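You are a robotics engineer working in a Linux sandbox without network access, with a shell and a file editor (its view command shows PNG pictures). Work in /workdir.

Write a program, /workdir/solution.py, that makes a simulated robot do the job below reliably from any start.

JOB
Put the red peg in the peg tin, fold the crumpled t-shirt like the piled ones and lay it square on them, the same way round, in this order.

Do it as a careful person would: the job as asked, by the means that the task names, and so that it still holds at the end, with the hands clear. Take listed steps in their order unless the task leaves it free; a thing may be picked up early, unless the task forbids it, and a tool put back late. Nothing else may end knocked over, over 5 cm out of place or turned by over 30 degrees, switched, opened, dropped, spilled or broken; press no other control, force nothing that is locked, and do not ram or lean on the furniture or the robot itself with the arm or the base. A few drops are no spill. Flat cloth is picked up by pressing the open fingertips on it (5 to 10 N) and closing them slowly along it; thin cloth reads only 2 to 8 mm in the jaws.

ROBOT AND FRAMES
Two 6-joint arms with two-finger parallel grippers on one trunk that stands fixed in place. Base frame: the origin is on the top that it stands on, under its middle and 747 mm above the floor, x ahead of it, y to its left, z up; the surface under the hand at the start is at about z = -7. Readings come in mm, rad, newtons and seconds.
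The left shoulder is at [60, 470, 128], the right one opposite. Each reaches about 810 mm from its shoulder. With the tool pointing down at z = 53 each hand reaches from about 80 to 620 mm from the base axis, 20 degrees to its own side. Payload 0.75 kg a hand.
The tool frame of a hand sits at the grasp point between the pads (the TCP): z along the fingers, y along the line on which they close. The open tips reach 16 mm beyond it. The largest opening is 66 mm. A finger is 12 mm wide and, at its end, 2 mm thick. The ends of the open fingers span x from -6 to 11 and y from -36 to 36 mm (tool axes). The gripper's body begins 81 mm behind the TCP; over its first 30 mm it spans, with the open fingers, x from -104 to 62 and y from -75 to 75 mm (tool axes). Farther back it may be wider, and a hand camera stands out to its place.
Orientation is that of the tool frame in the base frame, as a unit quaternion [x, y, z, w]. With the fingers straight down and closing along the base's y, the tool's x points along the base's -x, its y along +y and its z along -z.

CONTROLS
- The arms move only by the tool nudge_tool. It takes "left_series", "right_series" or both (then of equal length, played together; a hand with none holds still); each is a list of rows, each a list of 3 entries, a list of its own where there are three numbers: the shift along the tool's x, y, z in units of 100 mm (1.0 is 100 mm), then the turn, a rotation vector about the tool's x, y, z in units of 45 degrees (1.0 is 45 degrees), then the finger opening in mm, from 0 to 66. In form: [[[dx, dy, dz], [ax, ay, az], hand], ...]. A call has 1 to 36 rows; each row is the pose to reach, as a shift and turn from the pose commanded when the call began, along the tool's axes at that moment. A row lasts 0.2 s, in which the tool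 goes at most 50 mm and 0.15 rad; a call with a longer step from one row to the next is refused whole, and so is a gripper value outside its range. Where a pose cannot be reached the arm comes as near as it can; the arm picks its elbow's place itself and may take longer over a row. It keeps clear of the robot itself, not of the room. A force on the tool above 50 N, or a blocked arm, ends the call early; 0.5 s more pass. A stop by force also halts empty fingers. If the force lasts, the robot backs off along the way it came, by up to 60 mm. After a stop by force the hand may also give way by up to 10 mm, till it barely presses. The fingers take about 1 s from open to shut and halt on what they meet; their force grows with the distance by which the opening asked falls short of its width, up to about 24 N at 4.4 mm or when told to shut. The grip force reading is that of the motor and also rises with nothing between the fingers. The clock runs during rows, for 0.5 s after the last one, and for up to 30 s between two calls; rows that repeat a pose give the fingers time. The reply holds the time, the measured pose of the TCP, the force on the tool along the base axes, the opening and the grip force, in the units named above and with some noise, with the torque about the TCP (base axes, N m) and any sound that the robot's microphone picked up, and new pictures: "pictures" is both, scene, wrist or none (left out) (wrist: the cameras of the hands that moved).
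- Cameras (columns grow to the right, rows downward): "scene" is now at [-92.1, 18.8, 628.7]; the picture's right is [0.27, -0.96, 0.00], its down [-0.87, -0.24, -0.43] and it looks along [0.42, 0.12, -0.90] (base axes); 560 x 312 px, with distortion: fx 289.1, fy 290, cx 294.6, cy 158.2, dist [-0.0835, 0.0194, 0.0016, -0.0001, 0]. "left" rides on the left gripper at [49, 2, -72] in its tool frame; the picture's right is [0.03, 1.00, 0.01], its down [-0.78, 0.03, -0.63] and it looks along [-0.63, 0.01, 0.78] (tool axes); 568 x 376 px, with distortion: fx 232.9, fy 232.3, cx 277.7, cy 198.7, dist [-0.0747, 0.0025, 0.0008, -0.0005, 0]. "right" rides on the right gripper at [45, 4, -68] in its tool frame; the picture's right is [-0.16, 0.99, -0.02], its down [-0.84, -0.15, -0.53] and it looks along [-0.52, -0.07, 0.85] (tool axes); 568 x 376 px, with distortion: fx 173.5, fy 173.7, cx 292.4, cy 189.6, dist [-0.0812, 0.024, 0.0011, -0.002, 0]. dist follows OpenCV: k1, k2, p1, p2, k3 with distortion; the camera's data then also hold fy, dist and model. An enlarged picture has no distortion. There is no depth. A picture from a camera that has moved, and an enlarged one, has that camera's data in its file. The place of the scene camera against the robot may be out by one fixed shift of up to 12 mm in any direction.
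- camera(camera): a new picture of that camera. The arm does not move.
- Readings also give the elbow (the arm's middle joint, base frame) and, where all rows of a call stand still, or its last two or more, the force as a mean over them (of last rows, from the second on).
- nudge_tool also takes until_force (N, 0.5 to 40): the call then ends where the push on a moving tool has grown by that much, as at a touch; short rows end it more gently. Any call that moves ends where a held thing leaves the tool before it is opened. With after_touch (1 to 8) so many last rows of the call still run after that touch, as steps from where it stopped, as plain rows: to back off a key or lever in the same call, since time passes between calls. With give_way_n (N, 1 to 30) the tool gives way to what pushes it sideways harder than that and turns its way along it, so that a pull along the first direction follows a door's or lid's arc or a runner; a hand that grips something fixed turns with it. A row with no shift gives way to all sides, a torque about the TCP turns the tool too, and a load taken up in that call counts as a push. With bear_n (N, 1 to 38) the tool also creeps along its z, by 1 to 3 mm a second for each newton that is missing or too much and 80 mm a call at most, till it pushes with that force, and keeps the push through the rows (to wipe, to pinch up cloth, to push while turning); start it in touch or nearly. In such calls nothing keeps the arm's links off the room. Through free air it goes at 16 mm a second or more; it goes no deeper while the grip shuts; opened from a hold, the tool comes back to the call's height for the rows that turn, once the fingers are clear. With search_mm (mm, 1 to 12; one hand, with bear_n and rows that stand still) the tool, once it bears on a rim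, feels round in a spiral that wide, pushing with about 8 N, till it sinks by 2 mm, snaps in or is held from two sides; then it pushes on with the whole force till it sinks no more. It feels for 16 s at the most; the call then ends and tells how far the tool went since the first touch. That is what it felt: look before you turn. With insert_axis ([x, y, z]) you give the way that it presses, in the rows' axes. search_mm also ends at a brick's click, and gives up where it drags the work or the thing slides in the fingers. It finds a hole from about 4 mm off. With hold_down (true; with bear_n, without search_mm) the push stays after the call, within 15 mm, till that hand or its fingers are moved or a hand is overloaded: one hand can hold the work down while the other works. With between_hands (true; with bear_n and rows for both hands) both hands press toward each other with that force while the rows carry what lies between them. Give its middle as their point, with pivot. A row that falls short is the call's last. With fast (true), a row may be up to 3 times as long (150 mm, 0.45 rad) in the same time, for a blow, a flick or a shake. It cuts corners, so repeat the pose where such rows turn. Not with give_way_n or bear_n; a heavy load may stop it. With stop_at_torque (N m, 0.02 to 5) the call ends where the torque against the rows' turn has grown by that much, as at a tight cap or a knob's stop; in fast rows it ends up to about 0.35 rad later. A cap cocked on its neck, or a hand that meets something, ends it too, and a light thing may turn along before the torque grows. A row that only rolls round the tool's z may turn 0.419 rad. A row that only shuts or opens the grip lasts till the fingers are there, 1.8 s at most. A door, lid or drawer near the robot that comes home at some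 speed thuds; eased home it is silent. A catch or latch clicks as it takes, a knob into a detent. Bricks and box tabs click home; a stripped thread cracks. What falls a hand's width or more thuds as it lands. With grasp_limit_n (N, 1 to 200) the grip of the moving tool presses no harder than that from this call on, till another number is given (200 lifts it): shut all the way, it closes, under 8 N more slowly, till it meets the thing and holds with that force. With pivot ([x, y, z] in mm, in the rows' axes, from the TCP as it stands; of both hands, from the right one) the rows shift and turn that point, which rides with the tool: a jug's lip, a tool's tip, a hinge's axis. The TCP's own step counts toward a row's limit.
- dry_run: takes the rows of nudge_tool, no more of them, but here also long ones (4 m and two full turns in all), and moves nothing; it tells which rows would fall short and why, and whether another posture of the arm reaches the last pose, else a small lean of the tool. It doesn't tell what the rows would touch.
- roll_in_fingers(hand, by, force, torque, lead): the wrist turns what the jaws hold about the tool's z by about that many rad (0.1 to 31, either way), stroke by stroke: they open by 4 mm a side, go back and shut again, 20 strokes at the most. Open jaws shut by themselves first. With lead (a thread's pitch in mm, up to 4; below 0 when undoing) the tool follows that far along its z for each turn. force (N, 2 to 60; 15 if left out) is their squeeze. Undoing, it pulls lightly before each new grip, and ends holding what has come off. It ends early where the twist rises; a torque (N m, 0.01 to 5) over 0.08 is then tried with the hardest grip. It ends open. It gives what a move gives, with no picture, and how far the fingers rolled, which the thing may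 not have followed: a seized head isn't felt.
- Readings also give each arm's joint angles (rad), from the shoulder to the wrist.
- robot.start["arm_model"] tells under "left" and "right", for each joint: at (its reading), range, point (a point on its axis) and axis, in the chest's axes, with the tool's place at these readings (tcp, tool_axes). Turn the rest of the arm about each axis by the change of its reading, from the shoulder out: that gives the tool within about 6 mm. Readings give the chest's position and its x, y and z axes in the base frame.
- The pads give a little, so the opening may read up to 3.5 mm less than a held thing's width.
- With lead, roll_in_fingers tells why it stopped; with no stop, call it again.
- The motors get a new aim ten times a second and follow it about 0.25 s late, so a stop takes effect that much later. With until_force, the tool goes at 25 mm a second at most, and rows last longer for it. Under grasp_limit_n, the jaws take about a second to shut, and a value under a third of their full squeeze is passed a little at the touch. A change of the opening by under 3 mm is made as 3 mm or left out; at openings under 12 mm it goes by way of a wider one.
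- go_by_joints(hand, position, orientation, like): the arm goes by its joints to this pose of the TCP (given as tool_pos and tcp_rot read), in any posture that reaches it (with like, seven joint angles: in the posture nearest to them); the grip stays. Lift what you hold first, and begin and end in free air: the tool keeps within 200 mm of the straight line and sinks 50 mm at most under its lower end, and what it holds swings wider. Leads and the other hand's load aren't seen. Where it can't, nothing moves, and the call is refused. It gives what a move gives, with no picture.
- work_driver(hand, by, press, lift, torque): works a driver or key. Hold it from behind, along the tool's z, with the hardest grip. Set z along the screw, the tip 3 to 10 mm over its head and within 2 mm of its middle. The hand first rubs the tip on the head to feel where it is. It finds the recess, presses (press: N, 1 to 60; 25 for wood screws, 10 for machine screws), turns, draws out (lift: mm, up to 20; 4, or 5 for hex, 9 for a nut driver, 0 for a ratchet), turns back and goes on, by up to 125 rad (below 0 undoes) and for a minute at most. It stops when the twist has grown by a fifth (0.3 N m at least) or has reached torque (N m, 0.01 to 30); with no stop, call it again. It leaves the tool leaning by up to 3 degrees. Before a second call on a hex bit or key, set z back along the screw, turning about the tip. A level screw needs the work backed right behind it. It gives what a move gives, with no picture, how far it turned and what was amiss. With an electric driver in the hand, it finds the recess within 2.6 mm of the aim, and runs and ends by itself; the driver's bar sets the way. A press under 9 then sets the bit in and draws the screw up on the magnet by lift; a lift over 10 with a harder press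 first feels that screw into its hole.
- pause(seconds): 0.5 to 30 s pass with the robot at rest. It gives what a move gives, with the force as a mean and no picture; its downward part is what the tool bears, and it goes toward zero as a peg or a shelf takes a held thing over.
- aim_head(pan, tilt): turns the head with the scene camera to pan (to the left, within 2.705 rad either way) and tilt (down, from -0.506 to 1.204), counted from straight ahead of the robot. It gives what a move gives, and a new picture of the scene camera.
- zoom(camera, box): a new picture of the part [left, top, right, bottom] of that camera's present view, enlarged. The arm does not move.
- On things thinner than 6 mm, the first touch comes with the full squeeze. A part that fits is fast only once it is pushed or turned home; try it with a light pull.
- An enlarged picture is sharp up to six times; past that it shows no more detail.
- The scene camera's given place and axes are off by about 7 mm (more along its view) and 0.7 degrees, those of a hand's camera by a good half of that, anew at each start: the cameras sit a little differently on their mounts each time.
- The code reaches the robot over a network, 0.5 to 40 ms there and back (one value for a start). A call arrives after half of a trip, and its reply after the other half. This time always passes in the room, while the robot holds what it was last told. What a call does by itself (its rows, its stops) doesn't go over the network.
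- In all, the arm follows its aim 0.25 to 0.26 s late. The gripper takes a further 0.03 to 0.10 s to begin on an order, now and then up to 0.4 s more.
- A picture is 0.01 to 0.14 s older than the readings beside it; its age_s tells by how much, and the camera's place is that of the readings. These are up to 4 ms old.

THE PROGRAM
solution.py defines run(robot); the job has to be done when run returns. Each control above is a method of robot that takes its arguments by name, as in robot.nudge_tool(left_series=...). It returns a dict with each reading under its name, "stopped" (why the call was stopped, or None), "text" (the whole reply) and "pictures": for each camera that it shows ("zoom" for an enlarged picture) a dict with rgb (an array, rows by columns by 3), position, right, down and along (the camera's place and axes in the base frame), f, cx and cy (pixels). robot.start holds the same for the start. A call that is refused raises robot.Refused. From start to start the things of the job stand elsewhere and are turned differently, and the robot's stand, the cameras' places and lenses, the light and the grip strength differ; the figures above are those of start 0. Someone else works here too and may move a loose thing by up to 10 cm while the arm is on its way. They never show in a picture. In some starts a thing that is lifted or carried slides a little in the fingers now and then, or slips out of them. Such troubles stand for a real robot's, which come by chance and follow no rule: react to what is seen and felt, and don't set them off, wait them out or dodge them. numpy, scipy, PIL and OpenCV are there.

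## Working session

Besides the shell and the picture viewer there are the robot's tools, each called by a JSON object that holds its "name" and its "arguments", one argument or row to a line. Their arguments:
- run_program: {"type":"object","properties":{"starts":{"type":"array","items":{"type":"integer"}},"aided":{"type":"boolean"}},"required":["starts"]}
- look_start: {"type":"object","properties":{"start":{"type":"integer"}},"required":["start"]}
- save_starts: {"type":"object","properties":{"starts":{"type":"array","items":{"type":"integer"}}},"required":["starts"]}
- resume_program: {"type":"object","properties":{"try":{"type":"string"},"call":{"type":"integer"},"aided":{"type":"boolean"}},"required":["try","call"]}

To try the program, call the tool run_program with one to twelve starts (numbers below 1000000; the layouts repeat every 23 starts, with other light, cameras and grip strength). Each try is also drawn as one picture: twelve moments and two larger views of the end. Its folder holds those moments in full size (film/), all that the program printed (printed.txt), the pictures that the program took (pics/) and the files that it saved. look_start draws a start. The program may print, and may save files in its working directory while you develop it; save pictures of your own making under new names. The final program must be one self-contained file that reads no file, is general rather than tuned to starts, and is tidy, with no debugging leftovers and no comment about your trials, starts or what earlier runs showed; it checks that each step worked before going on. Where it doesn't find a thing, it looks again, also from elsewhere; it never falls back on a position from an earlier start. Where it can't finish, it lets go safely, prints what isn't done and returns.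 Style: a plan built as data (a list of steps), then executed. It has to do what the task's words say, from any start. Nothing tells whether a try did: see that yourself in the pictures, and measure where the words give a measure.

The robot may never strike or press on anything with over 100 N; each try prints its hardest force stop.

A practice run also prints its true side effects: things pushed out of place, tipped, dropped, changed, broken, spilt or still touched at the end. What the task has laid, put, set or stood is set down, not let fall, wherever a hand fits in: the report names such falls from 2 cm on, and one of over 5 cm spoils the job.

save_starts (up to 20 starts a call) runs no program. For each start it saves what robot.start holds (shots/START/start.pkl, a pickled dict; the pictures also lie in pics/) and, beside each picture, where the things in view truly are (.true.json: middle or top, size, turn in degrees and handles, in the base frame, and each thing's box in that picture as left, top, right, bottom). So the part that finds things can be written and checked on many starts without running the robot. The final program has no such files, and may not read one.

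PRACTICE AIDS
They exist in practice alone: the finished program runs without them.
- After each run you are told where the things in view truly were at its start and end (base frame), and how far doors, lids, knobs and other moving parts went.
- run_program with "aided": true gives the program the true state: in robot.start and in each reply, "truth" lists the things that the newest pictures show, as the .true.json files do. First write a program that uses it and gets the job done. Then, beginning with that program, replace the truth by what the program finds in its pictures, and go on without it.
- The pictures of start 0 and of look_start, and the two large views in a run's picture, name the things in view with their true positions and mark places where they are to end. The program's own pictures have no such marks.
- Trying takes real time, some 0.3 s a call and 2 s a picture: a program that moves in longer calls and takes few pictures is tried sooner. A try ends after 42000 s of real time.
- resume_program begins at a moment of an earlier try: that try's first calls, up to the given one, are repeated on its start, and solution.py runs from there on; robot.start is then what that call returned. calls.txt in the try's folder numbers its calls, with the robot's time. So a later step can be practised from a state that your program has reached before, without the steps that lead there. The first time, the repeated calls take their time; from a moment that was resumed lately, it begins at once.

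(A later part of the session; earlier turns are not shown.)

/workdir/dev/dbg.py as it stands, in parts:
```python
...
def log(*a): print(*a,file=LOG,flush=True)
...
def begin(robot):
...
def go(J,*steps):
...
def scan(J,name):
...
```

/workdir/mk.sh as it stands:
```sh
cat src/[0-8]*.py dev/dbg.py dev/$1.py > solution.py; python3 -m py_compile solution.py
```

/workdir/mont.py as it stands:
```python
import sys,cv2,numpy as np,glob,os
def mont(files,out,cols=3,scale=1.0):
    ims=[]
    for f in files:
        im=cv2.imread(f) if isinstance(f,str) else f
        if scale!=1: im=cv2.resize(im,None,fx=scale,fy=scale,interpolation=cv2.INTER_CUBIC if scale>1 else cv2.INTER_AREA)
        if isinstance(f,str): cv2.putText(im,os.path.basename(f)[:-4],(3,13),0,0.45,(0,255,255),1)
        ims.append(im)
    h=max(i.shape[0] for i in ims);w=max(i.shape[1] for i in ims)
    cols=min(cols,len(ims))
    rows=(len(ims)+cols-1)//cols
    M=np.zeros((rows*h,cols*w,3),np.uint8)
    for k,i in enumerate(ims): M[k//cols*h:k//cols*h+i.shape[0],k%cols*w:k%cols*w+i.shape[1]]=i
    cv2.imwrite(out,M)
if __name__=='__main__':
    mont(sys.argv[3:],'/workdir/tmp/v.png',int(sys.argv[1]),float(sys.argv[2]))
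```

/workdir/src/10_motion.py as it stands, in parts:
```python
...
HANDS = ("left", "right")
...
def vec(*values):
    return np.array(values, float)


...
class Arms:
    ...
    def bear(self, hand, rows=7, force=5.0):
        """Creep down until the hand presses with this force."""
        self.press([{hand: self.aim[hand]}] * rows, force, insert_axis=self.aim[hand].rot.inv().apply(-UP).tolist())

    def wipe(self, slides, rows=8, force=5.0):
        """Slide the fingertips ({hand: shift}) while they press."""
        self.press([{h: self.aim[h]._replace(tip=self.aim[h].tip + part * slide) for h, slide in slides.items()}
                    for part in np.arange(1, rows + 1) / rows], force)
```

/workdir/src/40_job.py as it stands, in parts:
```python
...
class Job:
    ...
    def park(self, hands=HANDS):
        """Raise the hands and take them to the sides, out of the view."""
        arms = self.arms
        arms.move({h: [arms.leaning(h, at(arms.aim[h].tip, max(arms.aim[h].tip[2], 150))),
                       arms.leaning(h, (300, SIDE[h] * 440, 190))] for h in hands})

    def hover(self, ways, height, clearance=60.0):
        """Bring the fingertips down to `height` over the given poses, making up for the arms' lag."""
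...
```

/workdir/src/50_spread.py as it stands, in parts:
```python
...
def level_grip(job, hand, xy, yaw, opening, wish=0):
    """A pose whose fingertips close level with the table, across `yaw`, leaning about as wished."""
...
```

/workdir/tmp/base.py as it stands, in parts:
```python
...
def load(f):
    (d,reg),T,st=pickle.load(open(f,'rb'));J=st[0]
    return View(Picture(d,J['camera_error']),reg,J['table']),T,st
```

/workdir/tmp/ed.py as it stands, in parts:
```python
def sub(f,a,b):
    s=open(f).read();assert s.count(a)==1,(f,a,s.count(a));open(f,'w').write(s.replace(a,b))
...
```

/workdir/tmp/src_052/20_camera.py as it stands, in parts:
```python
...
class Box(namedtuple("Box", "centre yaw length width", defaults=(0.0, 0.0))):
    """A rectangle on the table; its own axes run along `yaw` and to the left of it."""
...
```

```bash
cd /workdir; cat src/50_spread.py src/60_fold.py
```

```text
# ---------------------------------------------------------------- steps: spreading the shirt

HALF_LENGTH, HALF_BODY, HALF_SPAN = 222.0, 155.0, 235.0  # of the spread shirt
HEM_HOLD = 120.0  # half the distance between hands that hold the hem taut
WORK_REGION = ((30, -220), (615, 420))


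def see_shirt(job, *heights, region=WORK_REGION):
    view = job.view(region)
    outlines = loose_cloth(view, job.pile, *heights)
    top(view, traceback.extract_stack()[-2].name, lines=outlines)  # DEV
    if not outlines:
        raise Trouble("cannot see the shirt")
    return outlines


def see_face(job, height):
    """Outline of the shirt that lies spread, and the middle of its print if that shows."""
    view = job.view(WORK_REGION)
    outlines = loose_cloth(view, job.pile, height)[:1]
    top(view, traceback.extract_stack()[-2].name, lines=outlines)  # DEV
    if not outlines:
        raise Trouble("cannot see the shirt")
    return outlines, find_print(view, outlines[0], height + 4)


def clear_frame(job, wish, shifts, yaws, places, widths, way=(0, 1)):
    """The frame near `wish` in which cloth of these half widths at these places keeps off other things."""
    things = [(outline, weight) for (outline, _), weight in zip(job.obstacles(), (3, 2, 1))]
    border = [(u, side * np.interp(u, places, widths))
              for u in range(places[0], places[-1], 12) for side in (-1, -0.5, 0, 1)]

    def cost(frame):
        points = [frame.point(*uv) for uv in border]
        overlap = sum(weight * max(0, *(depth_in(thing, p) + 10 for p in points)) for thing, weight in things)
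        return overlap + 0.8 * abs(frame.yaw - wish.yaw) + 0.25 * np.linalg.norm(frame.centre - wish.centre)

    return min((Box(wish.centre + shift * vec(*way), wish.yaw + yaw) for shift in shifts for yaw in yaws), key=cost)


def level_grip(job, hand, xy, yaw, opening, wish=0):
    """A pose whose fingertips close level with the table, across `yaw`, leaning about as wished."""
    if not job.is_free(xy):
        raise Trouble("the shirt lies too near to something else")
    for lean in sorted(range(-44, 45, 4), key=lambda lean: abs(lean - wish)):
        tip, rot = job.above(xy, 0), pointing(yaw, lean)
        if job.has_room(tip, rot) and all(job.arms.reaches(hand, tip + z * UP, rot) for z in (-5, 70)):
            return Way(tip, rot, opening)
    return Way(job.above(xy, 0), job.arms.leaning(hand, job.above(xy, 70)).rot, opening)


def both_hands(job, frame, half, path):
    """Ways for two hands that stay `half` either side of a frame's axis, through (u, height, least lean, yaw)."""
    return {h: [job.arms.leaning(h, job.above(frame.point(u, SIDE[h] * half), z), yaw, lean)
                for u, z, lean, yaw in path] for h in HANDS}


def best_tip(job, tips, merit):
    tips = [tip for tip in tips if job.is_free(tip.point - 20 * tip.outward) and job.is_free(tip.point - 30 * tip.outward)]
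    if not tips:
        raise Trouble("no tip of the shirt sticks out")
    return max(tips, key=lambda tip: merit(tip.point))


def take_sleeves(job):
    """Lift the shirt by a sleeve or the tip that sticks out most, and take the tip that then trails on the table."""
    arms = job.arms
    outlines = see_shirt(job, 8, region=TABLE)
    tips, middle = tips_of(outlines[0]), middle_of(outlines[0])
    if job.next_tip is None:
        tip = best_tip(job, tips, lambda p: np.linalg.norm(p - middle) + 0.4 * (p - middle) @ direction(-45))
    else:
        tip = best_tip(job, tips, lambda p: -np.linalg.norm(p - job.next_tip))
    if V.get('wrong') and not job.lifts: tip = best_tip(job, tips, lambda p: p @ direction(V['wrong']))  # DEV
    yaw = wrap(heading(tip.outward) + 30, 180) - 30
    job.pinch({"left": level_grip(job, "left", tip.point - 25 * tip.outward, yaw, 40)}, outlines)
    job.lifts += 1
    job.carry({"left": [arms.leaning("left", job.above(tip.point + (20, 20), 150), yaw),
                        arms.leaning("left", (300, 120, 362), -30, 30), arms.leaning("left", (400, 90, 510), -30, 50),
                        arms.leaning("left", (415, 90, 455), -30, 50), arms.leaning("left", (500, 120, 319), -30, 45)]})
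    tips = tips_of(see_shirt(job, 8, region=((200, -80), (560, 300)))[0], 60)
    tip = best_tip(job, [tip for tip in tips if tip.point[0] < 500], lambda p: p @ direction(155))
    if V.get('lobe') and job.lifts == 1: tip = best_tip(job, [tip for tip in tips if tip.point[0] < 500], lambda p: p @ direction(V['lobe']))  # DEV
    yaw = np.clip(heading(-tip.outward), 20, 90)
    job.pinch({"right": level_grip(job, "right", tip.point - 22 * tip.outward, yaw, 38)}, force=5, stages=1)


def lay_by_sleeves(job):
    """Stretch the shirt between the hands and draw it onto the table, so that its hem lies flat."""
    job.shirt = clear_frame(job, Box(vec(200, 70), 0), range(-40, 120, 5), (0, 4, 8, 12),
                            (-50, 40, 55, 300), (HALF_SPAN, HALF_SPAN, HALF_BODY + 10, HALF_BODY + 10))
    job.carry(both_hands(job, job.shirt, 200, [(340, 364, 45, None), (272, 270, 30, None), (150, 132, 10, None),
                                    (68, 54, 0, None), (0, 44, 0, None)]))
    job.arms.grip(HANDS, 40)
    job.park()
    job.next_tip = job.shirt.point(0, HALF_SPAN if job.lifts % 2 else -HALF_SPAN)


def find_hem(outlines, frame, widths=(278, 345)):
    """The left and right corner of the shirt at the far end of a frame, if they are those of its open hem."""
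    shape = Shape(outlines[:1], frame)
    left, right = (frame.point(*vec(*shape.corner(h)) * (1, SIDE[h])) for h in HANDS)
    log('hem', left, right, round(np.linalg.norm(left - right)), area(outlines[0]))  # DEV
    straight = abs(wrap(heading(left - right) - 90 - frame.yaw)) < 17 and abs(depth_in(outlines[0], (left + right) / 2)) < 28
    return (left, right) if straight and widths[0] < np.linalg.norm(left - right) < widths[1] else None


def open_hem(job):
    """While a hand had a corner of the hem, the second sleeve lies ahead: lay the shirt again by both sleeves."""
    for _ in range(3):
        outlines = see_shirt(job, 3)
        if area(outlines[0]) < 75000:
            raise Trouble("the shirt has not opened")
        if find_hem(outlines, job.shirt):
            return
        tips, (ahead, left), middle = tips_of(outlines[0]), job.shirt.axes, middle_of(outlines[0])
        sleeves = {h: best_tip(job, tips, lambda p: p @ (SIDE[h] * left - 0.3 * ahead)) for h in HANDS}
        free = best_tip(job, tips, lambda p: p @ ahead + 0.4 * abs((p - middle) @ left))
        sleeves["left" if (free.point - middle) @ left > 0 else "right"] = free
        if np.linalg.norm(sleeves["left"].point - sleeves["right"].point) < 300:
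            raise Trouble("no second sleeve shows")
        job.pinch({h: level_grip(job, h, tip.point - 30 * tip.outward, job.arms.bearing(h, tip.point), 36)
                   for h, tip in sleeves.items()}, outlines, force=5, stages=1)
        lay_by_sleeves(job)


def pinch_hem(job, frame, hands, turns=(0, 0), widths=(278, 345)):
    """Pinch the left and the right corner of the hem with these hands, each turned so far from the frame."""
    outlines = see_shirt(job, 3)
    corners = find_hem(outlines, frame, widths)
    if not corners:
        raise Trouble("the hem does not lie open")
    yaw = frame.yaw + wrap(heading(corners[0] - corners[1]) - 90 - frame.yaw)
    job.pinch({hand: level_grip(job, hand, Box(corner, yaw).point(-24, -side * 22), wrap(yaw + turned), 42)
               for hand, corner, side, turned in zip(hands, corners, (1, -1), turns)},
              outlines, (2.6, 2.6), [-7 * direction(yaw)] * 2)


def release_hem(job, frame):
    """Open the fingers and brush them outward off the corners."""
    job.arms.grip(HANDS, 22)
    job.arms.move({h: Way(job.arms.aim[h].tip + at(SIDE[h] * 22 * frame.axes[1], 4)) for h in HANDS})
    job.park()


def take_hem(job):
    """Take the shirt by the corners of its hem and lift it."""
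    frame = job.shirt
    pinch_hem(job, frame, HANDS)
    job.carry(both_hands(job, frame, HEM_HOLD, [(210, 250, 10, frame.yaw), (110, 478, 55, frame.yaw)]))


def lay_by_hem(job):
    """Lay the shirt that hangs by its hem out flat, collar ahead."""
    job.shirt = lane = clear_frame(job, Box(vec(345, 95), 0), range(-50, 70, 5), (-4, 0, 4),
                                   (-215, 25, 45, 130, 200), (HALF_BODY + 10, HALF_BODY + 10, 210, 220, 110))
    far = min(190, 190 - 0.9 * (lane.point(190, 0)[1] - 130))
    job.carry(both_hands(job, lane, HEM_HOLD, [(far - 12, 470, 60, lane.yaw)]), speed=150)
    path = (far, 428, 60), (far - 40, 395, 50), (-12, 212, 10), (-160, 62, 0), (-218, 20, 0)
    job.carry(both_hands(job, lane, HEM_HOLD, [(*point, lane.yaw) for point in path]))
    release_hem(job, lane)


def turn_face_up(job):
    """If the shirt lies face down, set its hem down crosswise, let the hands change corners, and lay it out again."""
    if V.get('flip'): V['flip'] -= 1  # DEV
    elif see_face(job, 3)[1] is not None:
        return
    arms, lane, across = job.arms, job.shirt, Box(vec(350, 30), 90)
    pinch_hem(job, lane._replace(yaw=lane.yaw + 180), HANDS[::-1], (180, 180), (250, 345))
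    job.carry(both_hands(job, lane, HEM_HOLD, [(-80, 212, 10, lane.yaw), (0, 470, 55, lane.yaw)]))
    path = ((45, 85, 470, 55), (0, 150, 450, 55), (0, 170, 190, 10), (0, 60, 62, 0), (0, 0, 20, 0))
    job.carry({h: [arms.leaning(h, job.above(across.point(u, 0) + SIDE[h] * HEM_HOLD * direction(line), z),
                                max(line - 90, -90 if h == "left" else -30), lean) for line, u, z, lean in path]
               for h in HANDS})
    across = across._replace(yaw=-90)
    release_hem(job, across)
    pinch_hem(job, across, HANDS[::-1], (180, 135), (250, 345))
    job.carry({h: [arms.leaning(h, job.above(across.point(u, 0) + SIDE[h] * HEM_HOLD * direction(line), z),
                                min(line - 90, 45 if h == "left" else 90), lean)
                   for line, u, z, lean in ((180, -70, 212, 10), (180, -70, 460, 50), (135, -70, 470, 55), (90, -70, 470, 55))]
               for h in HANDS})
    lay_by_hem(job)


# ---------------------------------------------------------------- steps: folding

STIFF = 18.0  # how far pinched cloth stands out of the jaws before it hangs
PRINT_TO_FOLD, PRINT_TO_COLLAR = 93.0, 133.0
HALF_PILE = (114.0, 94.0)
CREASE_LEAN = {"left": -24, "right": 24}  # keeps the bodies of the hands apart


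def see_front(job, height):
    """Outline of the shirt that lies face up, and a frame on its print."""
    outlines, chest = see_face(job, height)
    if chest is None:
        raise Trouble("the shirt does not lie face up")
    return outlines, Box(chest, job.shirt.yaw)


def crease_hold(job, hand, point, yaw, lean, roll=0.0, stiff=STIFF):
    """A pose that holds a crease along `yaw` and lets the cloth hang from `point`; None if out of reach.

    The hand rolls about the crease, and gives up some of its lean along it, as little as reach and trunk allow.
    """
    tilts = [(l, r) for l in range(lean - 16, lean + 17, 8) for r in range(-85, 86, 5)]
    for l, r in sorted(tilts, key=lambda t: 5 * (t[0] - lean) ** 2 + (t[1] - roll) ** 2):
        rot = Rotation.from_rotvec(np.radians(r) * at(direction(yaw), 0)) * pointing(yaw, l)
        tip = point - stiff * (UP + rot.apply(UP)) * (1, 1, 0.3)
        if job.arms.reaches(hand, tip, rot) and trunk_gap(tip, rot) > 14:
            if abs(l - lean) > 8 or abs(r - roll) > 30: log('tilt', hand, np.round(point), lean, l, roll, r)  # DEV
            return Way(tip, rot)
    return None


def nearest_hold(job, hand, point, *how):
    """A crease hold at `point`, or as little nearer to the shoulder as it takes."""
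    back = unit(at(job.arms.shoulder[hand] - point, 0))
    for short in range(0, 70, 5):
        way = crease_hold(job, hand, point + short * back, *how)
        if way:
            if short: log('short', hand, short)  # DEV
            return way
    raise Trouble(f"the {hand} hand cannot reach {np.round(point)}")


def fold_in_half(job):
    """Lift the shirt by its waist and lay it down so that the lower half trails under the upper."""
    arms, bite, inset = job.arms, V.get('wbite', 46), 27
    outlines, flat = see_front(job, 3)
    for _ in range(2):
        shape = Shape(outlines, flat)
        hips = flat.point(-170, (shape.side("left", -230, -110) - shape.side("right", -230, -110)) / 2)
        flat = flat._replace(yaw=heading(flat.centre - hips))
    shape = Shape(outlines, flat)
    left, right = (shape.side(h, -125, -75) for h in HANDS)
    if not 235 < left + right < 350:
        raise Trouble("the shirt does not lie flat")
    flat = flat._replace(centre=flat.point(-PRINT_TO_FOLD - 8, (left - right) / 2))
    half = (left + right) / 2 - inset
    job.shirt = flat  # DEV
    job.pinch({h: level_grip(job, h, flat.point(0, SIDE[h] * half), flat.yaw - SIDE[h] * 90, bite, 8) for h in HANDS},
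              outlines, (2.6, 2.6))

    job.shirt = goal = clear_frame(job, Box(vec(225, 35), 50), range(0, 31, 5), (0, 3),
                                   (-5, 20, 120, 220), (HALF_BODY + 5, 200, HALF_SPAN, HALF_BODY), (-1, 1))
    run_up = V.get('run', 265)
    between = Box((flat.centre + goal.point(run_up, 0)) / 2, (flat.yaw + goal.yaw) / 2)

    def ways(path):
        return {h: [nearest_hold(job, h, job.above(frame.point(u, SIDE[h] * half), z), frame.yaw - SIDE[h] * 90, 8)
                    for frame, u, z in path] for h in HANDS}

    half = np.clip(HALF_BODY + 8 - inset, half + 5, half + 24)
    job.carry(ways([(flat, 0, 120), (flat, 0, 250), (between, 0, 262), (goal, run_up + 4, 250)]), speed=170)
    top(job.view(WORK_REGION), 'halfhang')  # DEV
    job.carry(ways([(goal, run_up, 212), (goal, run_up - 75, 175), (goal, 120, 98), (goal, 60, 38), (goal, bite / 2 - 4, 10)]), speed=150)
    arms.grip(HANDS, 20)
    arms.move({h: Way(arms.aim[h].tip + at(-22 * goal.axes[0], 14)) for h in HANDS}, speed=100)
    job.park()


def smooth_shoulders(job):
    """Stroke the sleeves of the halved shirt outward, which takes the pleats out of its shoulders."""
    arms, frame = job.arms, job.shirt
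    outlines, chest = see_front(job, 6)
    shape, grips, slides = Shape(outlines, frame), {}, {}
    for hand in HANDS:
        cuff = shape.side(hand, 60, 170, 75)
        v = SIDE[hand] * (cuff - 24)
        u = np.clip((shape.end(1, v - 5, v + 5) + shape.end(-1, v - 5, v + 5)) / 2 + 10, 90, 135)
        if not job.is_free(frame.point(u, v)):
            return
        grips[hand] = level_grip(job, hand, frame.point(u, v), frame.yaw, 44 if V.get('wipe') else 32)
        short = HALF_SPAN - cuff + SIDE[hand] * frame.local(chest.centre)[1]
        slides[hand] = at(np.clip(short - 5, 4, 30) * vec(0.25, SIDE[hand]) @ frame.axes, 0)
        log('   pull', hand, round(u), round(cuff), round(short))  # DEV
    if V.get('wipe'):
        job.hover(grips, 10)
        for hand in HANDS:
            arms.bear(hand)
        arms.wipe({h: s + 5 * unit(s) for h, s in slides.items()})
    else:
        job.pinch(grips, outlines, force=5, stages=1)
        job.guide({h: [Way(grips[h].tip + slides[h] - 6 * unit(slides[h]) + z * UP) for z in (18, 10)] for h in HANDS}, speed=80)
        arms.grip(HANDS, 24)
    job.park()


def take_crease(job):
    """Pinch all layers of the halved shirt at both ends of its left crease."""
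    outlines, shirt = see_front(job, 6)
    shape = Shape(outlines, shirt)
    slope = (shape.end(-1, -115, -55) - shape.end(-1, 55, 115)) / 170
    shirt = shirt._replace(yaw=shirt.yaw + np.degrees(slope))
    fold = Shape(outlines, shirt).end(-1, 60, 115)
    if abs(fold + PRINT_TO_FOLD) > 30:
        raise Trouble("the shirt is not folded at its waist")
    length = PRINT_TO_COLLAR - fold
    shirt = Box(shirt.point(fold + length / 2, 0), shirt.yaw)
    log('   length', round(length), round(shirt.yaw))  # DEV
    places = {"left": (length / 2 - V.get('back', 50), V.get('crl', 104)), "right": (20 - length / 2, V.get('crr', 100))}
    held = job.pinch({h: level_grip(job, h, shirt.point(*places[h]), shirt.yaw, 50, CREASE_LEAN[h]) for h in HANDS},
                     outlines, (4.4, 3.3), vec((-10, 17), (3, 17)) @ shirt.axes, 9)
    job.shirt = shirt
    job.crease = {h: shirt.local(held[h])[0] + SIDE[h] * V.get('spread', 6) / 2 for h in HANDS}


def crease_ways(job, path, stiff=STIFF):
    """Ways for the hands that hold the crease, through (frame, v, height over the pile, left roll, right roll)."""
    return {h: [nearest_hold(job, h, job.above(frame.point(job.crease[h] + 8, v), PILE_HEIGHT + z),
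                             frame.yaw, CREASE_LEAN[h], rolls[i], stiff) for frame, v, z, *rolls in path]
            for i, h in enumerate(HANDS)}


def drape(job, start, side, behind):
    """Let the hanging shirt down on the pile: to the right until its side trails under, then over to the left.

    The sleeve touches down with the hands at v = `start`, the side seam with them at `side` and `behind` the middle.
    """
    pile = job.pile

    def askew(part, skew=0):
        return Box(pile.point(-behind * part, 0), pile.yaw + skew)

    job.carry(crease_ways(job, [(askew(0.3), start, 365, -60, 0), (askew(0.3), start, 342, -60, 0)]), speed=120)
    top(job.view(around(pile.centre, 190)), 'over', 45, lines=[pile.outline])  # DEV
    swing = min(V.get('swing', -84), side - 10)
    job.carry(crease_ways(job, [(askew(0.5, 3), start, 325, -60, 0), (askew(1, 9), side, 235, -60, 0),
                                (askew(1, 6), (side + 2 * swing) / 3, 185, -60, 0)]), speed=120, as_measured=True)
    job.carry(crease_ways(job, [(askew(1, 4), swing, 153, -60, 0), (askew(0.8, 3), -58, 134, -55, 0),
                                (askew(0.6, 2), -28, 117, -50, 0), (askew(0.4), 2, 93, -45, -10),
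                                (askew(0.2), 36, 64, -45, -20)]), speed=120, as_measured=True)
    job.carry(crease_ways(job, [(pile, 77, 26, -45, -35)], 0), speed=100)


def see_packet(job):
    """The edges of the cloth on the pile, and the middle of its print if that shows."""
    view = job.view(around(job.pile.centre, 190))
    top(view, 'final' if job.on_pile else 'laid', 63, lines=[job.pile.outline])  # DEV
    outlines = [outline for outline in view.footprints(view.cloth(), PILE_HEIGHT + 22) if area(outline) > 1000]
    if not outlines:
        raise Trouble("cannot see the pile")
    return Shape(outlines, job.pile), find_print(view, outlines[0], PILE_HEIGHT + 26)


def lay_on_pile(job):
    """Carry the halved shirt by its crease and drape it on the pile, until its free edges lie on the pile's."""
    arms, shirt, pile = job.arms, job.shirt, job.pile
    job.carry(crease_ways(job, [(shirt, 70, 90, 0, 0), (shirt, 30, 290, -20, 0), (Box(vec(260, -65), 35), 0, 345, -50, 0),
                                (Box(vec(205, pile.centre[1]), 5), 30, 350, -60, 0), (pile, 30, 355, -60, 0)]), speed=170)
    aims = vec(V.get('start', 72), V.get('side', -46), 10)
    for tolerance in V.get('tol', (8, 12)) + (np.inf,):
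        drape(job, *aims)
        packet, _ = see_packet(job)
        over = vec(packet.side("right", 30, 80) - HALF_PILE[1], packet.side("right", -55, -10) - HALF_PILE[1],
                   packet.end(1, -85, -25, 80) - HALF_PILE[0] + 3)
        log('   drape', aims.round(), 'over', over.round(), [arms.opening(h) for h in HANDS])  # DEV
        if np.abs(over).max() < tolerance:
            break
        aims += np.clip(over * (1.5, 1.5, 1.0), -32, 32)
        job.carry(crease_ways(job, [(pile, 40, 110, -45, 0), (pile, 0, 230, -60, 0), (pile, 30, 365, -60, 0)]), speed=170)
    arms.grip(HANDS, 20)
    job.on_pile = True
    job.guide(crease_ways(job, [(pile, 95, 50, -45, -30), (pile, 80, 90, -45, 0), (pile, 30, 140, -50, 0)], 0), speed=100)
    arms.move({"left": arms.leaning("left", (330, 60, 190)), "right": arms.leaning("right", (200, -200, 190))})
    job.park()


def check_packet(job):
    """Check that the shirt lies square on the pile."""
    packet, chest = see_packet(job)
    length, width = HALF_PILE
    overhang = {"front": packet.end(1, -width, width, 97) - length, "rear": -packet.end(-1, -width, width, 97) - length,
                "right": packet.side("right", -length, length, 97) - width,
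                "left": packet.side("left", -length, length, 97) - width - 4}
    log('   overhang', {k: round(v) for k, v in overhang.items()}, chest is not None and job.pile.local(chest).round())  # DEV
    if V.get('reject'): V['reject'] -= 1; raise Trouble('test')  # DEV
    for edge, over in overhang.items():
        if not -20 < over < 15:
            raise Trouble(f"the shirt's {edge} edge is {abs(over):.0f} mm off the pile's")
    if chest is None or (np.abs(job.pile.local(chest) - (-15, -5)) > 27).any():
        raise Trouble("the shirt is not folded about its middle")


def clear_pile(job):
    """Take the shirt off the pile again, if it has been laid there badly."""
    if job.on_pile:
        shoulder = job.above(job.pile.point(60, -50), PILE_HEIGHT + 18)
        job.pinch({"right": Way(shoulder, pointing(job.pile.yaw + 60), 44)}, force=5, stages=1)
        job.on_pile = False
        job.let_go()
```

```bash
cd /workdir; cat src/70_plan.py dev/dbg.py dev/f3.py; cat tmp/m1.py; cat tmp/mock.py; cat tmp/ed.py; cat tmp/base.py
```

```text
# ---------------------------------------------------------------- the plan

Step = namedtuple("Step", "do part again_from tries", defaults=(6,))
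PEG, SHIRT = "putting the red peg in the tin", "folding the t-shirt neatly onto the pile"
PLAN = [
    Step(calibrate, PEG, calibrate),
    Step(survey, PEG, survey),
    Step(feel_table, PEG, survey),
    Step(stow_peg, PEG, stow_peg),
    Step(clear_pile, SHIRT, clear_pile),
    Step(survey, SHIRT, survey),
    Step(take_sleeves, SHIRT, clear_pile),
    Step(lay_by_sleeves, SHIRT, clear_pile),
    Step(open_hem, SHIRT, clear_pile, 14),
    Step(take_hem, SHIRT, clear_pile, 10),
    Step(lay_by_hem, SHIRT, clear_pile),
    Step(turn_face_up, SHIRT, clear_pile),
    Step(fold_in_half, SHIRT, clear_pile),
    Step(smooth_shoulders, SHIRT, clear_pile),
    Step(locate_pile, SHIRT, locate_pile),
    Step(take_crease, SHIRT, clear_pile),
    Step(lay_on_pile, SHIRT, clear_pile),
    Step(check_packet, SHIRT, clear_pile, 3),
]


def execute(job, plan):
    """Take the steps in turn, going back after trouble; gives the steps that are left undone."""
    place, failures = 0, Counter()
    while place < len(plan):
        step = plan[place]
        if job.arms.reading['t'] > V.get('cap', 400) and step.do not in (lay_on_pile, check_packet): break  # DEV
        try:
            step.do(job)
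            mark(job, step.do.__name__)  # DEV
            place += 1
        except (Trouble, job.robot.Refused) as trouble:
            print(f"{step.do.__name__}: {trouble}")
            log('TROUBLE', step.do.__name__, trouble)  # DEV
            job.let_go()
            failures[step] += 1
            if failures[step] == step.tries:
                break
            while not isinstance(trouble, Miss) and plan[place].do is not step.again_from:
                place -= 1
    return plan[place:]


def run(robot):
    for part in dict.fromkeys(step.part for step in execute(Job(robot), PLAN)):
        print("Not done:", part)

import os,time,pickle,glob,traceback
np.set_printoptions(precision=1,suppress=True,linewidth=200)
T0=time.time();LOG=open('log.txt','w');TRUTH={};NCALL=[0];REC=[];JOB=[None];NS=[0]
START=int(os.getcwd().split('start')[-1].split('_')[0])
def log(*a): print(*a,file=LOG,flush=True)
class Spy:
    def __init__(s,r):
        s.r=r;s.Refused=r.Refused;s.start=r.start;s.note(r.start)
    def note(s,r):
        for t in r.get('truth',[]):
            if 'centre' in t: TRUTH[t['name']+('2' if t['name'].startswith('folded') and t['centre'][2]<16 else '')]=t
    def __getattr__(s,n):
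        def f(**k):
            r=getattr(s.r,n)(**k);NCALL[0]+=1;s.note(r);J=JOB[0]
            if n in('nudge_tool','go_by_joints') and J:
                hs=[h for h in HANDS if h+'_series' in k or k.get('hand')==h];old=J.arms.reading;J.arms.reading=r
                ex=[l[:110] for l in r['text'].split('\n') if not l.startswith(('left_','right_','chest','head','t:','left joints','right joints','stops so'))]
                st=[f.name for f in traceback.extract_stack()[:-1] if f.name not in('play','move','<module>','run','go','_run_code','_run_module_code','run_path','_run_module_as_main')]
                log(f"#{NCALL[0]} t={r['t']}",'>'.join(st[-2:]),*[f"{h[0]}{J.arms.tip(h).round().astype(int)} o{r[h+'_opening']} F{np.round(r[h+'_contact_force']).astype(int)}" for h in hs],ex or '');J.arms.reading=old
            return r
        return f
def shirt(): return TRUTH.get('green t-shirt')
def tshirt(msg=''):
    t=shirt()
    if t: log('   shirt',msg,np.array(t['own_corners']+[t['neck']]).astype(int).tolist(),t['lies_open'],t['top_z'])
def keep(name,obj):
    NS[0]+=1;pickle.dump((obj,dict(TRUTH),state(JOB[0])),open(f'k_{NS[0]:02d}_{name}.pkl','wb'))
def top(v,name,z=3,lines=(),pts=()):
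    im=v.above(v.picture.rgb[:,:,::-1],z).astype('uint8');px=lambda q:np.round((np.asarray(q)[...,:2]-v.low)/GRID).astype('int32')[...,::-1]
    for a in range(-100,700,100):
        for c in range(-400,500,100): cv2.circle(im,px(vec(a,c)).tolist(),2 if a==300 or c==0 else 1,(255,255,0),-1)
    t=shirt()
    for q in (t['own_corners']+[t['neck']] if t else ()): cv2.circle(im,px(q).tolist(),2,(0,0,255),-1)
    for l in lines: cv2.polylines(im,[px(l)],True,(0,255,255),1)
    for q in pts: cv2.circle(im,px(q).tolist(),3,(255,0,255),1)
    keep(name,(v.picture.data,(v.low,v.xy[-1,-1]+1)));cv2.imwrite(f'top_{NS[0]:02d}_{name}.png',im[::-1,::-1]);tshirt(name)
def state(J):
    A=J.arms
    return ({k:(('Box',tuple(v)) if isinstance(v,Box) else v) for k,v in J.__dict__.items() if k not in('robot','arms')},{h:tuple(w) for h,w in A.aim.items()},A.offset,{k:v for k,v in A.reading.items() if k not in('pictures','truth')},NCALL[0])
def mark(J,name):
    J.arms.reading=J.robot.pause(seconds=0.5);r=J.arms.reading
    pickle.dump(state(J),open('/workdir/aims/s%d_%.0f_%d.pkl'%(START,r['t']*10,time.time()*1000),'wb'));log(f'== {name}: resume at call {NCALL[0]} t={r["t"]} real={time.time()-T0:.0f}')
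def begin(robot):
    robot=Spy(robot);r=robot.start
    if 'arm_model' not in r: r['arm_model']=pickle.load(open('/workdir/shots/0/start.pkl','rb'))['arm_model']
    J=JOB[0]=Job(robot)
    for f in sorted(glob.glob('/workdir/aims/s%d_*'%START),key=os.path.getmtime) if r['t']>0 else ():
        d,aim,off,q,n=pickle.load(open(f,'rb'))
        if abs(q['t']-r['t'])<0.35 and all(np.abs(np.array(q[h+'_tool_pos'])-r[h+'_tool_pos']).max()<1.5 for h in HANDS):
            J.__dict__.update({k:(Box(*v[1]) if isinstance(v,tuple) and len(v)==2 and isinstance(v[0],str) else v) for k,v in d.items()});J.arms.aim={h:Way(*w) for h,w in aim.items()};J.arms.offset=off;NCALL[0]=n;log('restored',n)
    return J
def go(J,*steps):
    for s in steps:
        for i in range(3):
            try: s(J);break
            except Trouble as e:
                print('TROUBLE',s.__name__,e);log('TROUBLE',s.__name__,e);mark(J,'trouble')
                if i==2 or max(J.arms.tip(h)[2] for h in HANDS)>40: return False
                J.arms.grip(HANDS,30);J.park()
        mark(J,s.__name__)
    return True
V={}
def profile(job,shape):
    r=lambda x:int(round(x)) if np.isfinite(x) else -1
    us=range(int(shape.points[:,0].min()),int(shape.points[:,0].max())-15,30)
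    log('   prof',np.round(job.shirt.centre),round(job.shirt.yaw,1),*[h[0]+str([r(shape.side(h,u,u+30)) for u in us]) for h in HANDS],*[str([r(shape.end(w,v-15,v+15)) for v in (130,90,53,0,-53,-90,-130)]) for w in (1,-1)])
def inspect(J):
    A=J.arms;P=J.pile._replace(yaw=wrap(J.pile.yaw,180));h='left';xy=vec(max(P.point(200,0)[0],200),P.centre[1]+170);b=heading(P.centre-xy)
    for lean in (65,70,60,75,55,50,40,35):
        if A.reaches(h,J.above(xy,115),pointing(b,lean,b)): break
    A.move({h:[Way(at(xy+(60,90),190),pointing(b+30,10,b),66),Way(J.above(xy+(20,20),150),pointing(b,lean,b)),Way(J.above(xy,115))]})
    d=J.robot.camera(camera=h)['pictures'][h];c=Picture(d).project(J.above(P.centre,50))
    c=np.clip(c,(140,93),(428,283))
    im=J.robot.zoom(camera=h,box=[c[0]-139,c[1]-92,c[0]+139,c[1]+92])['pictures']['zoom']['rgb']
    A.move({h:[Way(J.above(xy+(20,20),150)),Way(at(xy+(60,90),190),pointing(b+30,10,b))]});J.park([h])
    NS[0]+=1;cv2.imwrite(f'top_{NS[0]:02d}_side.png',cv2.resize(im[::-1,::-1,::-1],(420,278),interpolation=cv2.INTER_AREA))
def scan(J,name):
    A=J.arms;h='right';P=V.setdefault('scanpile',J.pile);D=[];rot=pointing(P.yaw+90)
    for u in (-45,0,45):
        p=P.point(u,22)
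        A.move({h:[Way(J.above(P.point(u-25,22),235),rot,66),Way(J.above(p,235))]},pictures='wrist' if not D else 'none')
        if not D: size=A.reading['pictures'][h]['rgb'].shape;d=A.reading['pictures'][h];w=d['f']*.86
        D.append(J.robot.zoom(camera=h,box=[d['cx']-w,max(d['cy']-1.15*w,0),d['cx']+w,max(d['cy']-1.15*w,0)+2*w*size[0]/size[1]])['pictures']['zoom'])
    J.park([h]);keep(name,D)
S={488:{},487:{},367:{},460:{},501:{},505:{},494:{},379:{},506+13:dict(lobe=215),506+2:dict(wrong=170),506+7:dict(reject=1),506+14:dict(reject=1)}
def run(robot):
    i=list(S).index(START)
    V.update(spread=(8,16)[i%2],pmax=(35,25)[i//2%2],force=9,**S[START]);log(V)
    J=begin(robot)
    PLAN[-1]=PLAN[-1]._replace(tries=1+V.get('reject',0))
    execute(J,PLAN)
    if J.on_pile: inspect(J)
exec(open('/workdir/tmp/mock.py').read())
import time
log=lambda *a:a[0] in("short","tilt") and print(*a)
V['all']=len(sys.argv)==2
for n in map(int,sys.argv[1:]):
    t=time.time();print('#####',n,layout(n)[0][:2]);mock(n,[(lay_by_sleeves,SLV),(take_hem,SLV),(lay_by_hem,SLV),(turn_face_up,SLV),(fold_in_half,FLAT),(smooth_shoulders,HALF),(take_crease,HALF),(lay_on_pile,HALF),(clear_pile,HALF)]);print(round(time.time()-t,1))
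exec(open('/workdir/tmp/base.py').read())
import traceback
V=dict(drapes=[{}],smooth=1);log=print;top=lambda *a,**k:None
src=open('/workdir/dev/dbg.py').read();exec(src[src.index('def profile'):])
class Fake:
    class Refused(Exception): pass
    def __init__(s): s.start=pickle.load(open('/workdir/shots/0/start.pkl','rb'));s.r=dict(s.start,stopped=None,text='');s.J=None
    def pause(s,**k): return s.r
    def dry_run(s,**k): return dict(s.r,text='all rows can be reached')
    def nudge_tool(s,**k):
        r=dict(s.r);A=s.J.arms;B={}
        for h in HANDS:
            if h+'_series' not in k: continue
            P,R=vec(*s.r[h+'_tool_pos']),Rotation.from_quat(s.r[h+'_tcp_rot']);Q=[];lp=P
            for d,a,o in k[h+'_series']:
                p=P+R.apply(vec(*d)*100);q=R*Rotation.from_rotvec(vec(*a)*np.pi/4);assert np.linalg.norm(p-lp)<50;lp=p
                t=p+TIP*q.apply(UP);Q.append(A.posture(h,t,q)+(trunk_gap(t,q),));B.setdefault(h,[]).append(t+q.apply(HAND_BALLS[:,:3]))
            Q=np.array(Q);r[h+'_tool_pos']=p;r[h+'_tcp_rot']=q.as_quat();r[h+"_opening"]=max(o,8);r[h+'_contact_force']=[0,0,0]
            if V.get('all') or Q[:,4].min()<10 or Q[:,0].max()>0.992 or len(Q)>1 and abs(np.diff(Q[:,1:4],axis=0)).max()>0.35 or abs(Q[:,1]).max()>2.4 or Q[:,2].min()<0.3 or abs(Q[:,3]).max()>2.8:
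                print('  !',[f'{f.name}:{f.lineno}' for f in traceback.extract_stack() if 'src/' in f.filename][:2],h,p.round(),'str %.3f roll %.2f bend %.2f spin %.2f'%(Q[:,0].max(),abs(Q[:,1]).max(),Q[:,2].min(),abs(Q[:,3]).max()),'trunk',round(Q[:,4].min()),'step %.2f'%(abs(np.diff(Q[:,1:4],axis=0)).max() if len(Q)>1 else 0))
        if len(B)==2:
            g=(np.linalg.norm(np.array(B['left'])[:,:,None]-np.array(B['right'])[:,None],axis=-1)-HAND_BALLS[:,3:]-HAND_BALLS[:,3]).min()
            if g<20: print('  !! hands',round(g),[f'{f.name}:{f.lineno}' for f in traceback.extract_stack() if 'src/' in f.filename][:2])
        s.r=r;return r

FLAT=np.array([(-222,155),(25,155),(15,200),(107,235),(172,156),(222,53),(210,0)],float);FLAT=np.vstack([FLAT,FLAT[-2::-1]*(1,-1)])-(40,0)
HALF=np.array([(0,155),(25,155),(15,200),(107,235),(172,156),(222,155)],float);HALF=np.vstack([HALF,HALF[::-1]*(1,-1)])
SLV=np.array([(-40,235),(30,235),(40,155),(280,155)],float);SLV=np.vstack([SLV,SLV[::-1]*(1,-1)])
def dense(P): return np.vstack([np.linspace(a,b,int(np.linalg.norm(a-b)/1.5),endpoint=False) for a,b in zip(P,np.roll(P,-1,0))])
def layout(n):
    T={}
    for f in glob.glob(f'/workdir/shots/{n}/pics/*.true.json'):
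        for t in json.load(open(f))['things']:
            if 'centre' in t and not(t['name'].startswith('folded') and t['centre'][2]<16): T[t['name']]=t
    b=lambda k:Box(vec(*T[k]['centre'][:2]),T[k]['yaw'],*T[k]['size'][:2]) if k in T else None
    p=b('folded green t-shirt') or Box(vec(0,-190),-90,0,0);bk=b('washing basket')
    return Box(p.centre,p.yaw+90,222,183),b('peg tin'),None if bk is None else bk.outline
def mock(n,steps):
    global find_hem,see_shirt,find_pile,see_face,see_packet
    see_packet=lambda j:(Shape([dense(Box(vec(0,0),0,228,2*V.get('w',76)).outline)],Box(vec(0,0),0)),vec(-15,0))
    R=Fake();J=R.J=Job(R);J.pile,J.tin,J.basket=layout(n);J.view=J.check_unmoved=lambda *a,**k:None;find_pile=lambda v:J.pile
    J.park();J.arms.grip(HANDS,0)
    for step,P in steps:
        see_shirt=lambda *a,**k:[J.shirt.centre+dense(P)@J.shirt.axes]
        see_face=lambda *a:(see_shirt(),None if P is SLV else J.shirt.point(50 if P is FLAT else 95,0))
        find_hem=lambda o,fr,w=0:[fr.point({0:280,180:230,-90:15}[round(fr.yaw/90)*90],v) for v in (150,-150)]
        try: step(J)
        except Trouble as e: print('TROUBLE',step.__name__,e);J.park()
        if V.get('all'): print('==',step.__name__,J.shirt)
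def sub(f,a,b):
    s=open(f).read();assert s.count(a)==1,(f,a,s.count(a));open(f,'w').write(s.replace(a,b))
def between(f,a,b,new):
    s=open(f).read();i=s.index(a);j=s.index(b,i) if b else len(s);open(f,'w').write(s[:i]+new+s[j:])
import sys,glob,pickle,os,json
sys.path[:0]=['/workdir']
import mont
for f in sorted(glob.glob('/workdir/src/*.py')): exec(compile(open(f).read(),f,'exec'))
np.set_printoptions(precision=1,suppress=True,linewidth=200)
def load(f):
    (d,reg),T,st=pickle.load(open(f,'rb'));J=st[0]
    return View(Picture(d,J['camera_error']),reg,J['table']),T,st
```

```bash
cd /workdir; python3 - <<'E'
exec(open('tmp/ed.py').read())
sub('src/50_spread.py','Box(vec(350, 30), 90)','Box(vec(325, 45), 90)')
E
python3 tmp/m1.py 0 13 18 5 | grep -v 'tilt right\|^short'; cat ev.py; cat ev5.py; cat ev6.py
```

```text
##### 0 (array([  36., -235.]), -3.0)
1.3
##### 13 (array([ -18., -229.]), -1.0)
  ! ['lay_on_pile:172', 'drape:147'] left [  57. -296.  219.] str 0.969 roll 1.32 bend 0.28 spin 1.00 trunk 72 step 0.13
  ! ['lay_on_pile:172', 'drape:149'] left [  69. -173.  108.] str 0.972 roll 1.28 bend 0.29 spin 0.98 trunk 68 step 0.23
1.2
##### 18 (array([  61., -244.]), 2.0)
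  ! ['lay_on_pile:172', 'drape:147'] left [ 138. -296.  217.] str 0.971 roll 1.49 bend 0.28 spin 0.84 trunk 132 step 0.12
1.4
##### 5 (array([  39., -248.]), 6.0)
tilt left [ 277. -212.  386.] -24 -8 -60 -80
1.4
exec(open('/workdir/tmp/base.py').read())
import re
for run in sys.argv[1:]:
  for d in sorted(glob.glob(f'/workdir/runs/{run}_start*'),key=lambda d:int(re.findall(r'start(\d+)',d)[0])):
    fs=sorted(glob.glob(d+'/k_*_final.pkl'))
    if not fs: continue
    v,T,st=load(fs[-1]);T0=load(sorted(glob.glob(d+'/k_*'))[0])[1]
    if 'green t-shirt' not in T: continue
    s,p,p0=T['green t-shirt'],T['folded green t-shirt'],T0['folded green t-shirt'];B=Box(vec(*p0['centre'][:2]),p0['yaw']+90)
    c=B.local(np.array(s['corners'])[:,:2]);c=np.array([c[np.argmax(c@k)] for k in((1,1),(1,-1),(-1,-1),(-1,1))]);seen=Box(*st[0]['pile'][1])
    i=lambda a:np.round(a).astype(int).tolist()
    print(d.split('/')[-1],'FL FR RR RL',i(c),'top',round(s['top_z']-p['foot_top_z'][1]),'neck',i(B.local(vec(*s['neck'][:2]))),'hem',i(B.local(np.array(s['own_corners'])[:2,:2])),'pile moved',i(B.local(vec(*p['centre'][:2]))),p['yaw']-p0['yaw'],'seen',i(B.local(seen.centre)),round(wrap(seen.yaw-B.yaw,180)),open(d+'/log.txt').readline().strip())
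exec(open('/workdir/tmp/base.py').read())
import re
i=lambda a:str(np.round(np.nan_to_num(a)).astype(int).tolist()).replace(' ','')
for d in sorted(glob.glob(f'/workdir/runs/{sys.argv[1]}_start*'),key=lambda d:int(re.findall(r'start(\d+)',d)[0])):
    L=open(d+'/log.txt').read();sides=re.findall(r'^side (.*)',L,re.M)+['fin']*3
    for k,f in enumerate(sorted(glob.glob(d+'/k_*_laid.pkl')+glob.glob(d+'/k_*_final.pkl'))):
        v,T,st=load(f);B=Box(*st[0]['pile'][1]);B=B._replace(yaw=wrap(B.yaw,180))
        sh=Shape([o for o in v.footprints(v.cloth(),PILE_HEIGHT+17) if area(o)>1500],B)
        print(d.split('start')[-1],sides[k],'R',i([sh.side('right',u,u+25) for u in range(75,-101,-25)]),*(['rear',i([sh.end(-1,a,a+25) for a in range(50,-101,-25)]),'front',i([sh.end(1,a,a+25) for a in range(50,-101,-25)]),'y',round(B.centre[1])] if 'final' in f else []))
import cv2,glob,mont,numpy as np,sys,re
# ev6 RUN cols scale name...   one tile per start with all pictures of these names
run,cols,sc=sys.argv[1],int(sys.argv[2]),float(sys.argv[3]);ims=[]
for d in sorted(glob.glob(f'runs/{run}_start*'),key=lambda d:open(d+'/log.txt').readline()):
    row=[]
    for n in sys.argv[4:]:
        for f in sorted(glob.glob(f'{d}/top_*_{n}.png')):
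            a=cv2.imread(f)
            if a.shape[0]==254: a=a[18:238,35:220]
            row.append(cv2.resize(a,(a.shape[1]*220//a.shape[0],220),interpolation=cv2.INTER_AREA))
    if row: im=cv2.resize(np.hstack(row),None,fx=sc,fy=sc,interpolation=cv2.INTER_AREA);cv2.putText(im,d.split('start')[-1],(3,14),0,.5,(0,255,255));ims.append(im)
mont.mont(ims,'tmp/v.png',cols)
```

```bash
cd /workdir; cat > dev/f4.py <<'E'
def run(robot):
    J=begin(robot);log(V)
    go(J,calibrate,survey,feel_table)
    scan(J,'scan0')
    A=J.arms
    g={'left':level_grip(J,'left',vec(500,230),50,44),'right':level_grip(J,'right',vec(520,-120),50,44)}
    J.hover(g,10)
    for h in HANDS: A.bear(h)
    A.wipe({'left':vec(-15,20,0),'right':vec(15,-20,0)})
    log(A.reading['text'])
    J.park()
E
sh mk.sh f4
```

```text
(no output)
```

{"name": "run_program", "arguments": {
  "starts": [460],
  "aided": true
}}

```text
start 460: the program ran to its end; ended at 64 s after 46 calls; force stops 0; side effects: none; picture: runs/053_start460/film.png
truly, at the start (base frame, mm): red peg middle [97.0, -36.0, 1.0], turned 22.0 degrees; peg tin top [259.0, -184.0, -3.0], turned -94.0 degrees; green t-shirt middle [123.0, 217.0, 18.0], its own corners (two of the hem, then the upper outer ends) [[137.0, 205.0, -6.0], [124.0, 270.0, -6.0], [116.0, 312.0, -2.0], [160.0, 126.0, -6.0]], the middle of its top edge [161.0, 325.0, -6.0], 24% lying open; blue peg middle [279.0, -161.0, 5.0], turned -94.0 degrees; peg tin middle [259.0, -184.0, 10.0], turned -94.0 degrees; folded green t-shirt middle [36.0, -235.0, 24.0], turned -93.0 degrees; folded green t-shirt middle [47.0, -231.0, 3.0], turned -95.0 degrees; washing basket middle [462.0, 547.0, 30.0], turned 11.0 degrees
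truly, at the end (base frame, mm): red peg middle [97.0, -36.0, 1.0], turned 22.0 degrees; peg tin top [259.0, -184.0, -3.0], turned -94.0 degrees; green t-shirt middle [123.0, 217.0, 18.0], its own corners (two of the hem, then the upper outer ends) [[137.0, 205.0, -6.0], [124.0, 270.0, -6.0], [116.0, 312.0, -2.0], [160.0, 126.0, -6.0]], the middle of its top edge [161.0, 325.0, -6.0], 24% lying open; washing basket middle [462.0, 547.0, 30.0], turned 11.0 degrees; peg tin middle [259.0, -184.0, 10.0], turned -94.0 degrees; blue peg middle [279.0, -161.0, 5.0], turned -94.0 degrees; folded green t-shirt middle [36.0, -235.0, 24.0], turned -93.0 degrees; folded green t-shirt middle [47.0, -231.0, 3.0], turned -95.0 degrees
```

```bash
cd /workdir; tail -45 runs/053_start460/log.txt | cut -c1-260; ls runs/053_start460
```

```text
#12 t=16.8 calibrate>park l[296 438 188] o0.0 F[-6 -1 -4] 
#13 t=19.0 calibrate r[ 497 -203  120] o0.0 F[-12  -8  -3] 
#15 t=20.6 calibrate r[360 -63 125] o0.0 F[-11 -13  -4] 
#17 t=22.2 calibrate r[232  15 121] o0.0 F[ -7 -15  -4] 
#19 t=24.0 calibrate r[ 150 -227  121] o0.0 F[5 6 0] 
#21 t=28.6 calibrate>park r[ 297 -439  187] o0.0 F[-5  0 -5] 
== calibrate: resume at call 22 t=29.6 real=25
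== survey: resume at call 27 t=31.2 real=28
#29 t=34.6 feel_table>hover l[454 150  31] o0.0 F[ 2 -1  3] 
#30 t=35.3 feel_table>hover l[451 150  15] o0.0 F[2 0 4] 
#31 t=39.0 bear>press l[451 150  -8] o0.0 F[ 3 -1  7] 
#32 t=42.0 feel_table>park l[303 440 189] o0.0 F[ 7 -1  2] 
== feel_table: resume at call 33 t=43.0 real=38
#34 t=45.7 scan r[  -8 -210  225] o66.0 F[ 0 -2 -5] 
#36 t=46.6 scan r[  37 -208  227] o66.0 F[-2  8  4] 
#38 t=47.6 scan r[  82 -211  226] o66.0 F[0 8 4] 
#40 t=50.3 scan>park r[ 293 -438  187] o66.0 F[-6 -1 -4] 
#41 t=53.3 hover l[503 229  18] o44.2 F[ 1 -1  2] r[ 521 -119   18] o43.9 F[2 0 4] 
#42 t=54.0 hover l[501 230   1] o44.2 F[ 1 -1  4] r[ 520 -120    2] o43.9 F[-2 -1  3] 
#43 t=55.9 bear>press l[501 230  -7] o44.9 F[1 1 9] 
#44 t=57.8 bear>press r[ 521 -119   -4] o43.9 F[ 3  2 11] 
#45 t=59.9 wipe>press l[492 235  -7] o42.5 F[ 17 -11   7] r[ 521 -119   -4] o44.5 F[-12  -3   7] 
t: 59.9
left_tool_pos: [490.3, 236.2, 9.4]
left_tcp_rot: [-0.419, 0.908, -0.019, 0.01]
left_contact_force: [16.8, -11.2, 7.0]
left_ft_torque: [0.07, 0.13, 0.06]
left_opening: 42.5
left_finger_force: 0.0
left_joint angles: [0.494, 0.579, 0.0, 1.466, 0.009, 1.052, 1.354]
left_elbow: [248.9, 367.9, 345.9]
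right_tool_pos: [522.1, -120.0, 11.7]
right_tcp_rot: [-0.437, 0.899, 0.022, 0.033]
right_contact_force: [-11.8, -3.0, 6.7]
right_ft_torque: [-0.07, 0.22, -0.16]
right_opening: 44.5
right_finger_force: 1.2
right_joint angles: [0.637, 0.894, 0.0, 0.876, 0.031, 1.3, -0.276]
right_elbow: [277.9, -309.1, 270.1]
left joints allow a turn about the tool's z of: [4.363, -1.571]
right joints allow a turn about the tool's z of: [3.316, -2.618]
chest position: [0.1, 0.1, 128.0]
chest axes: [[1.0, 0.0, 0.0002], [0.0, 1.0, 0.0], [-0.0002, 0.0, 1.0]]
head pan, tilt: [0.0, 1.189]
#46 t=64.3 park l[303 436 182] o44.2 F[ 6 -2  2] r[ 301 -436  185] o43.9 F[5 2 3] 
calls.txt
film
film.png
k_01_scan0.pkl
log.txt
pics
printed.txt
solution.py
```

```bash
cd /workdir; cat > tmp/s1.py <<'E'
exec(open('/workdir/tmp/base.py').read())
D,T,st=pickle.load(open(sys.argv[1],'rb'))
print([ (d['rgb'].shape,round(d['f']),np.round(d['position'])) for d in D])
cv2.imwrite('tmp/v.png',np.hstack([cv2.resize(d['rgb'][:,:,::-1],None,fx=.7,fy=.7,interpolation=cv2.INTER_AREA) for d in D]))
E
python3 tmp/s1.py runs/053_start460/k_01_scan0.pkl
```

```text
[((377, 568, 3), 322, array([ -20., -261.,  308.])), ((377, 568, 3), 322, array([  26., -260.,  310.])), ((377, 568, 3), 322, array([  71., -263.,  309.]))]
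```

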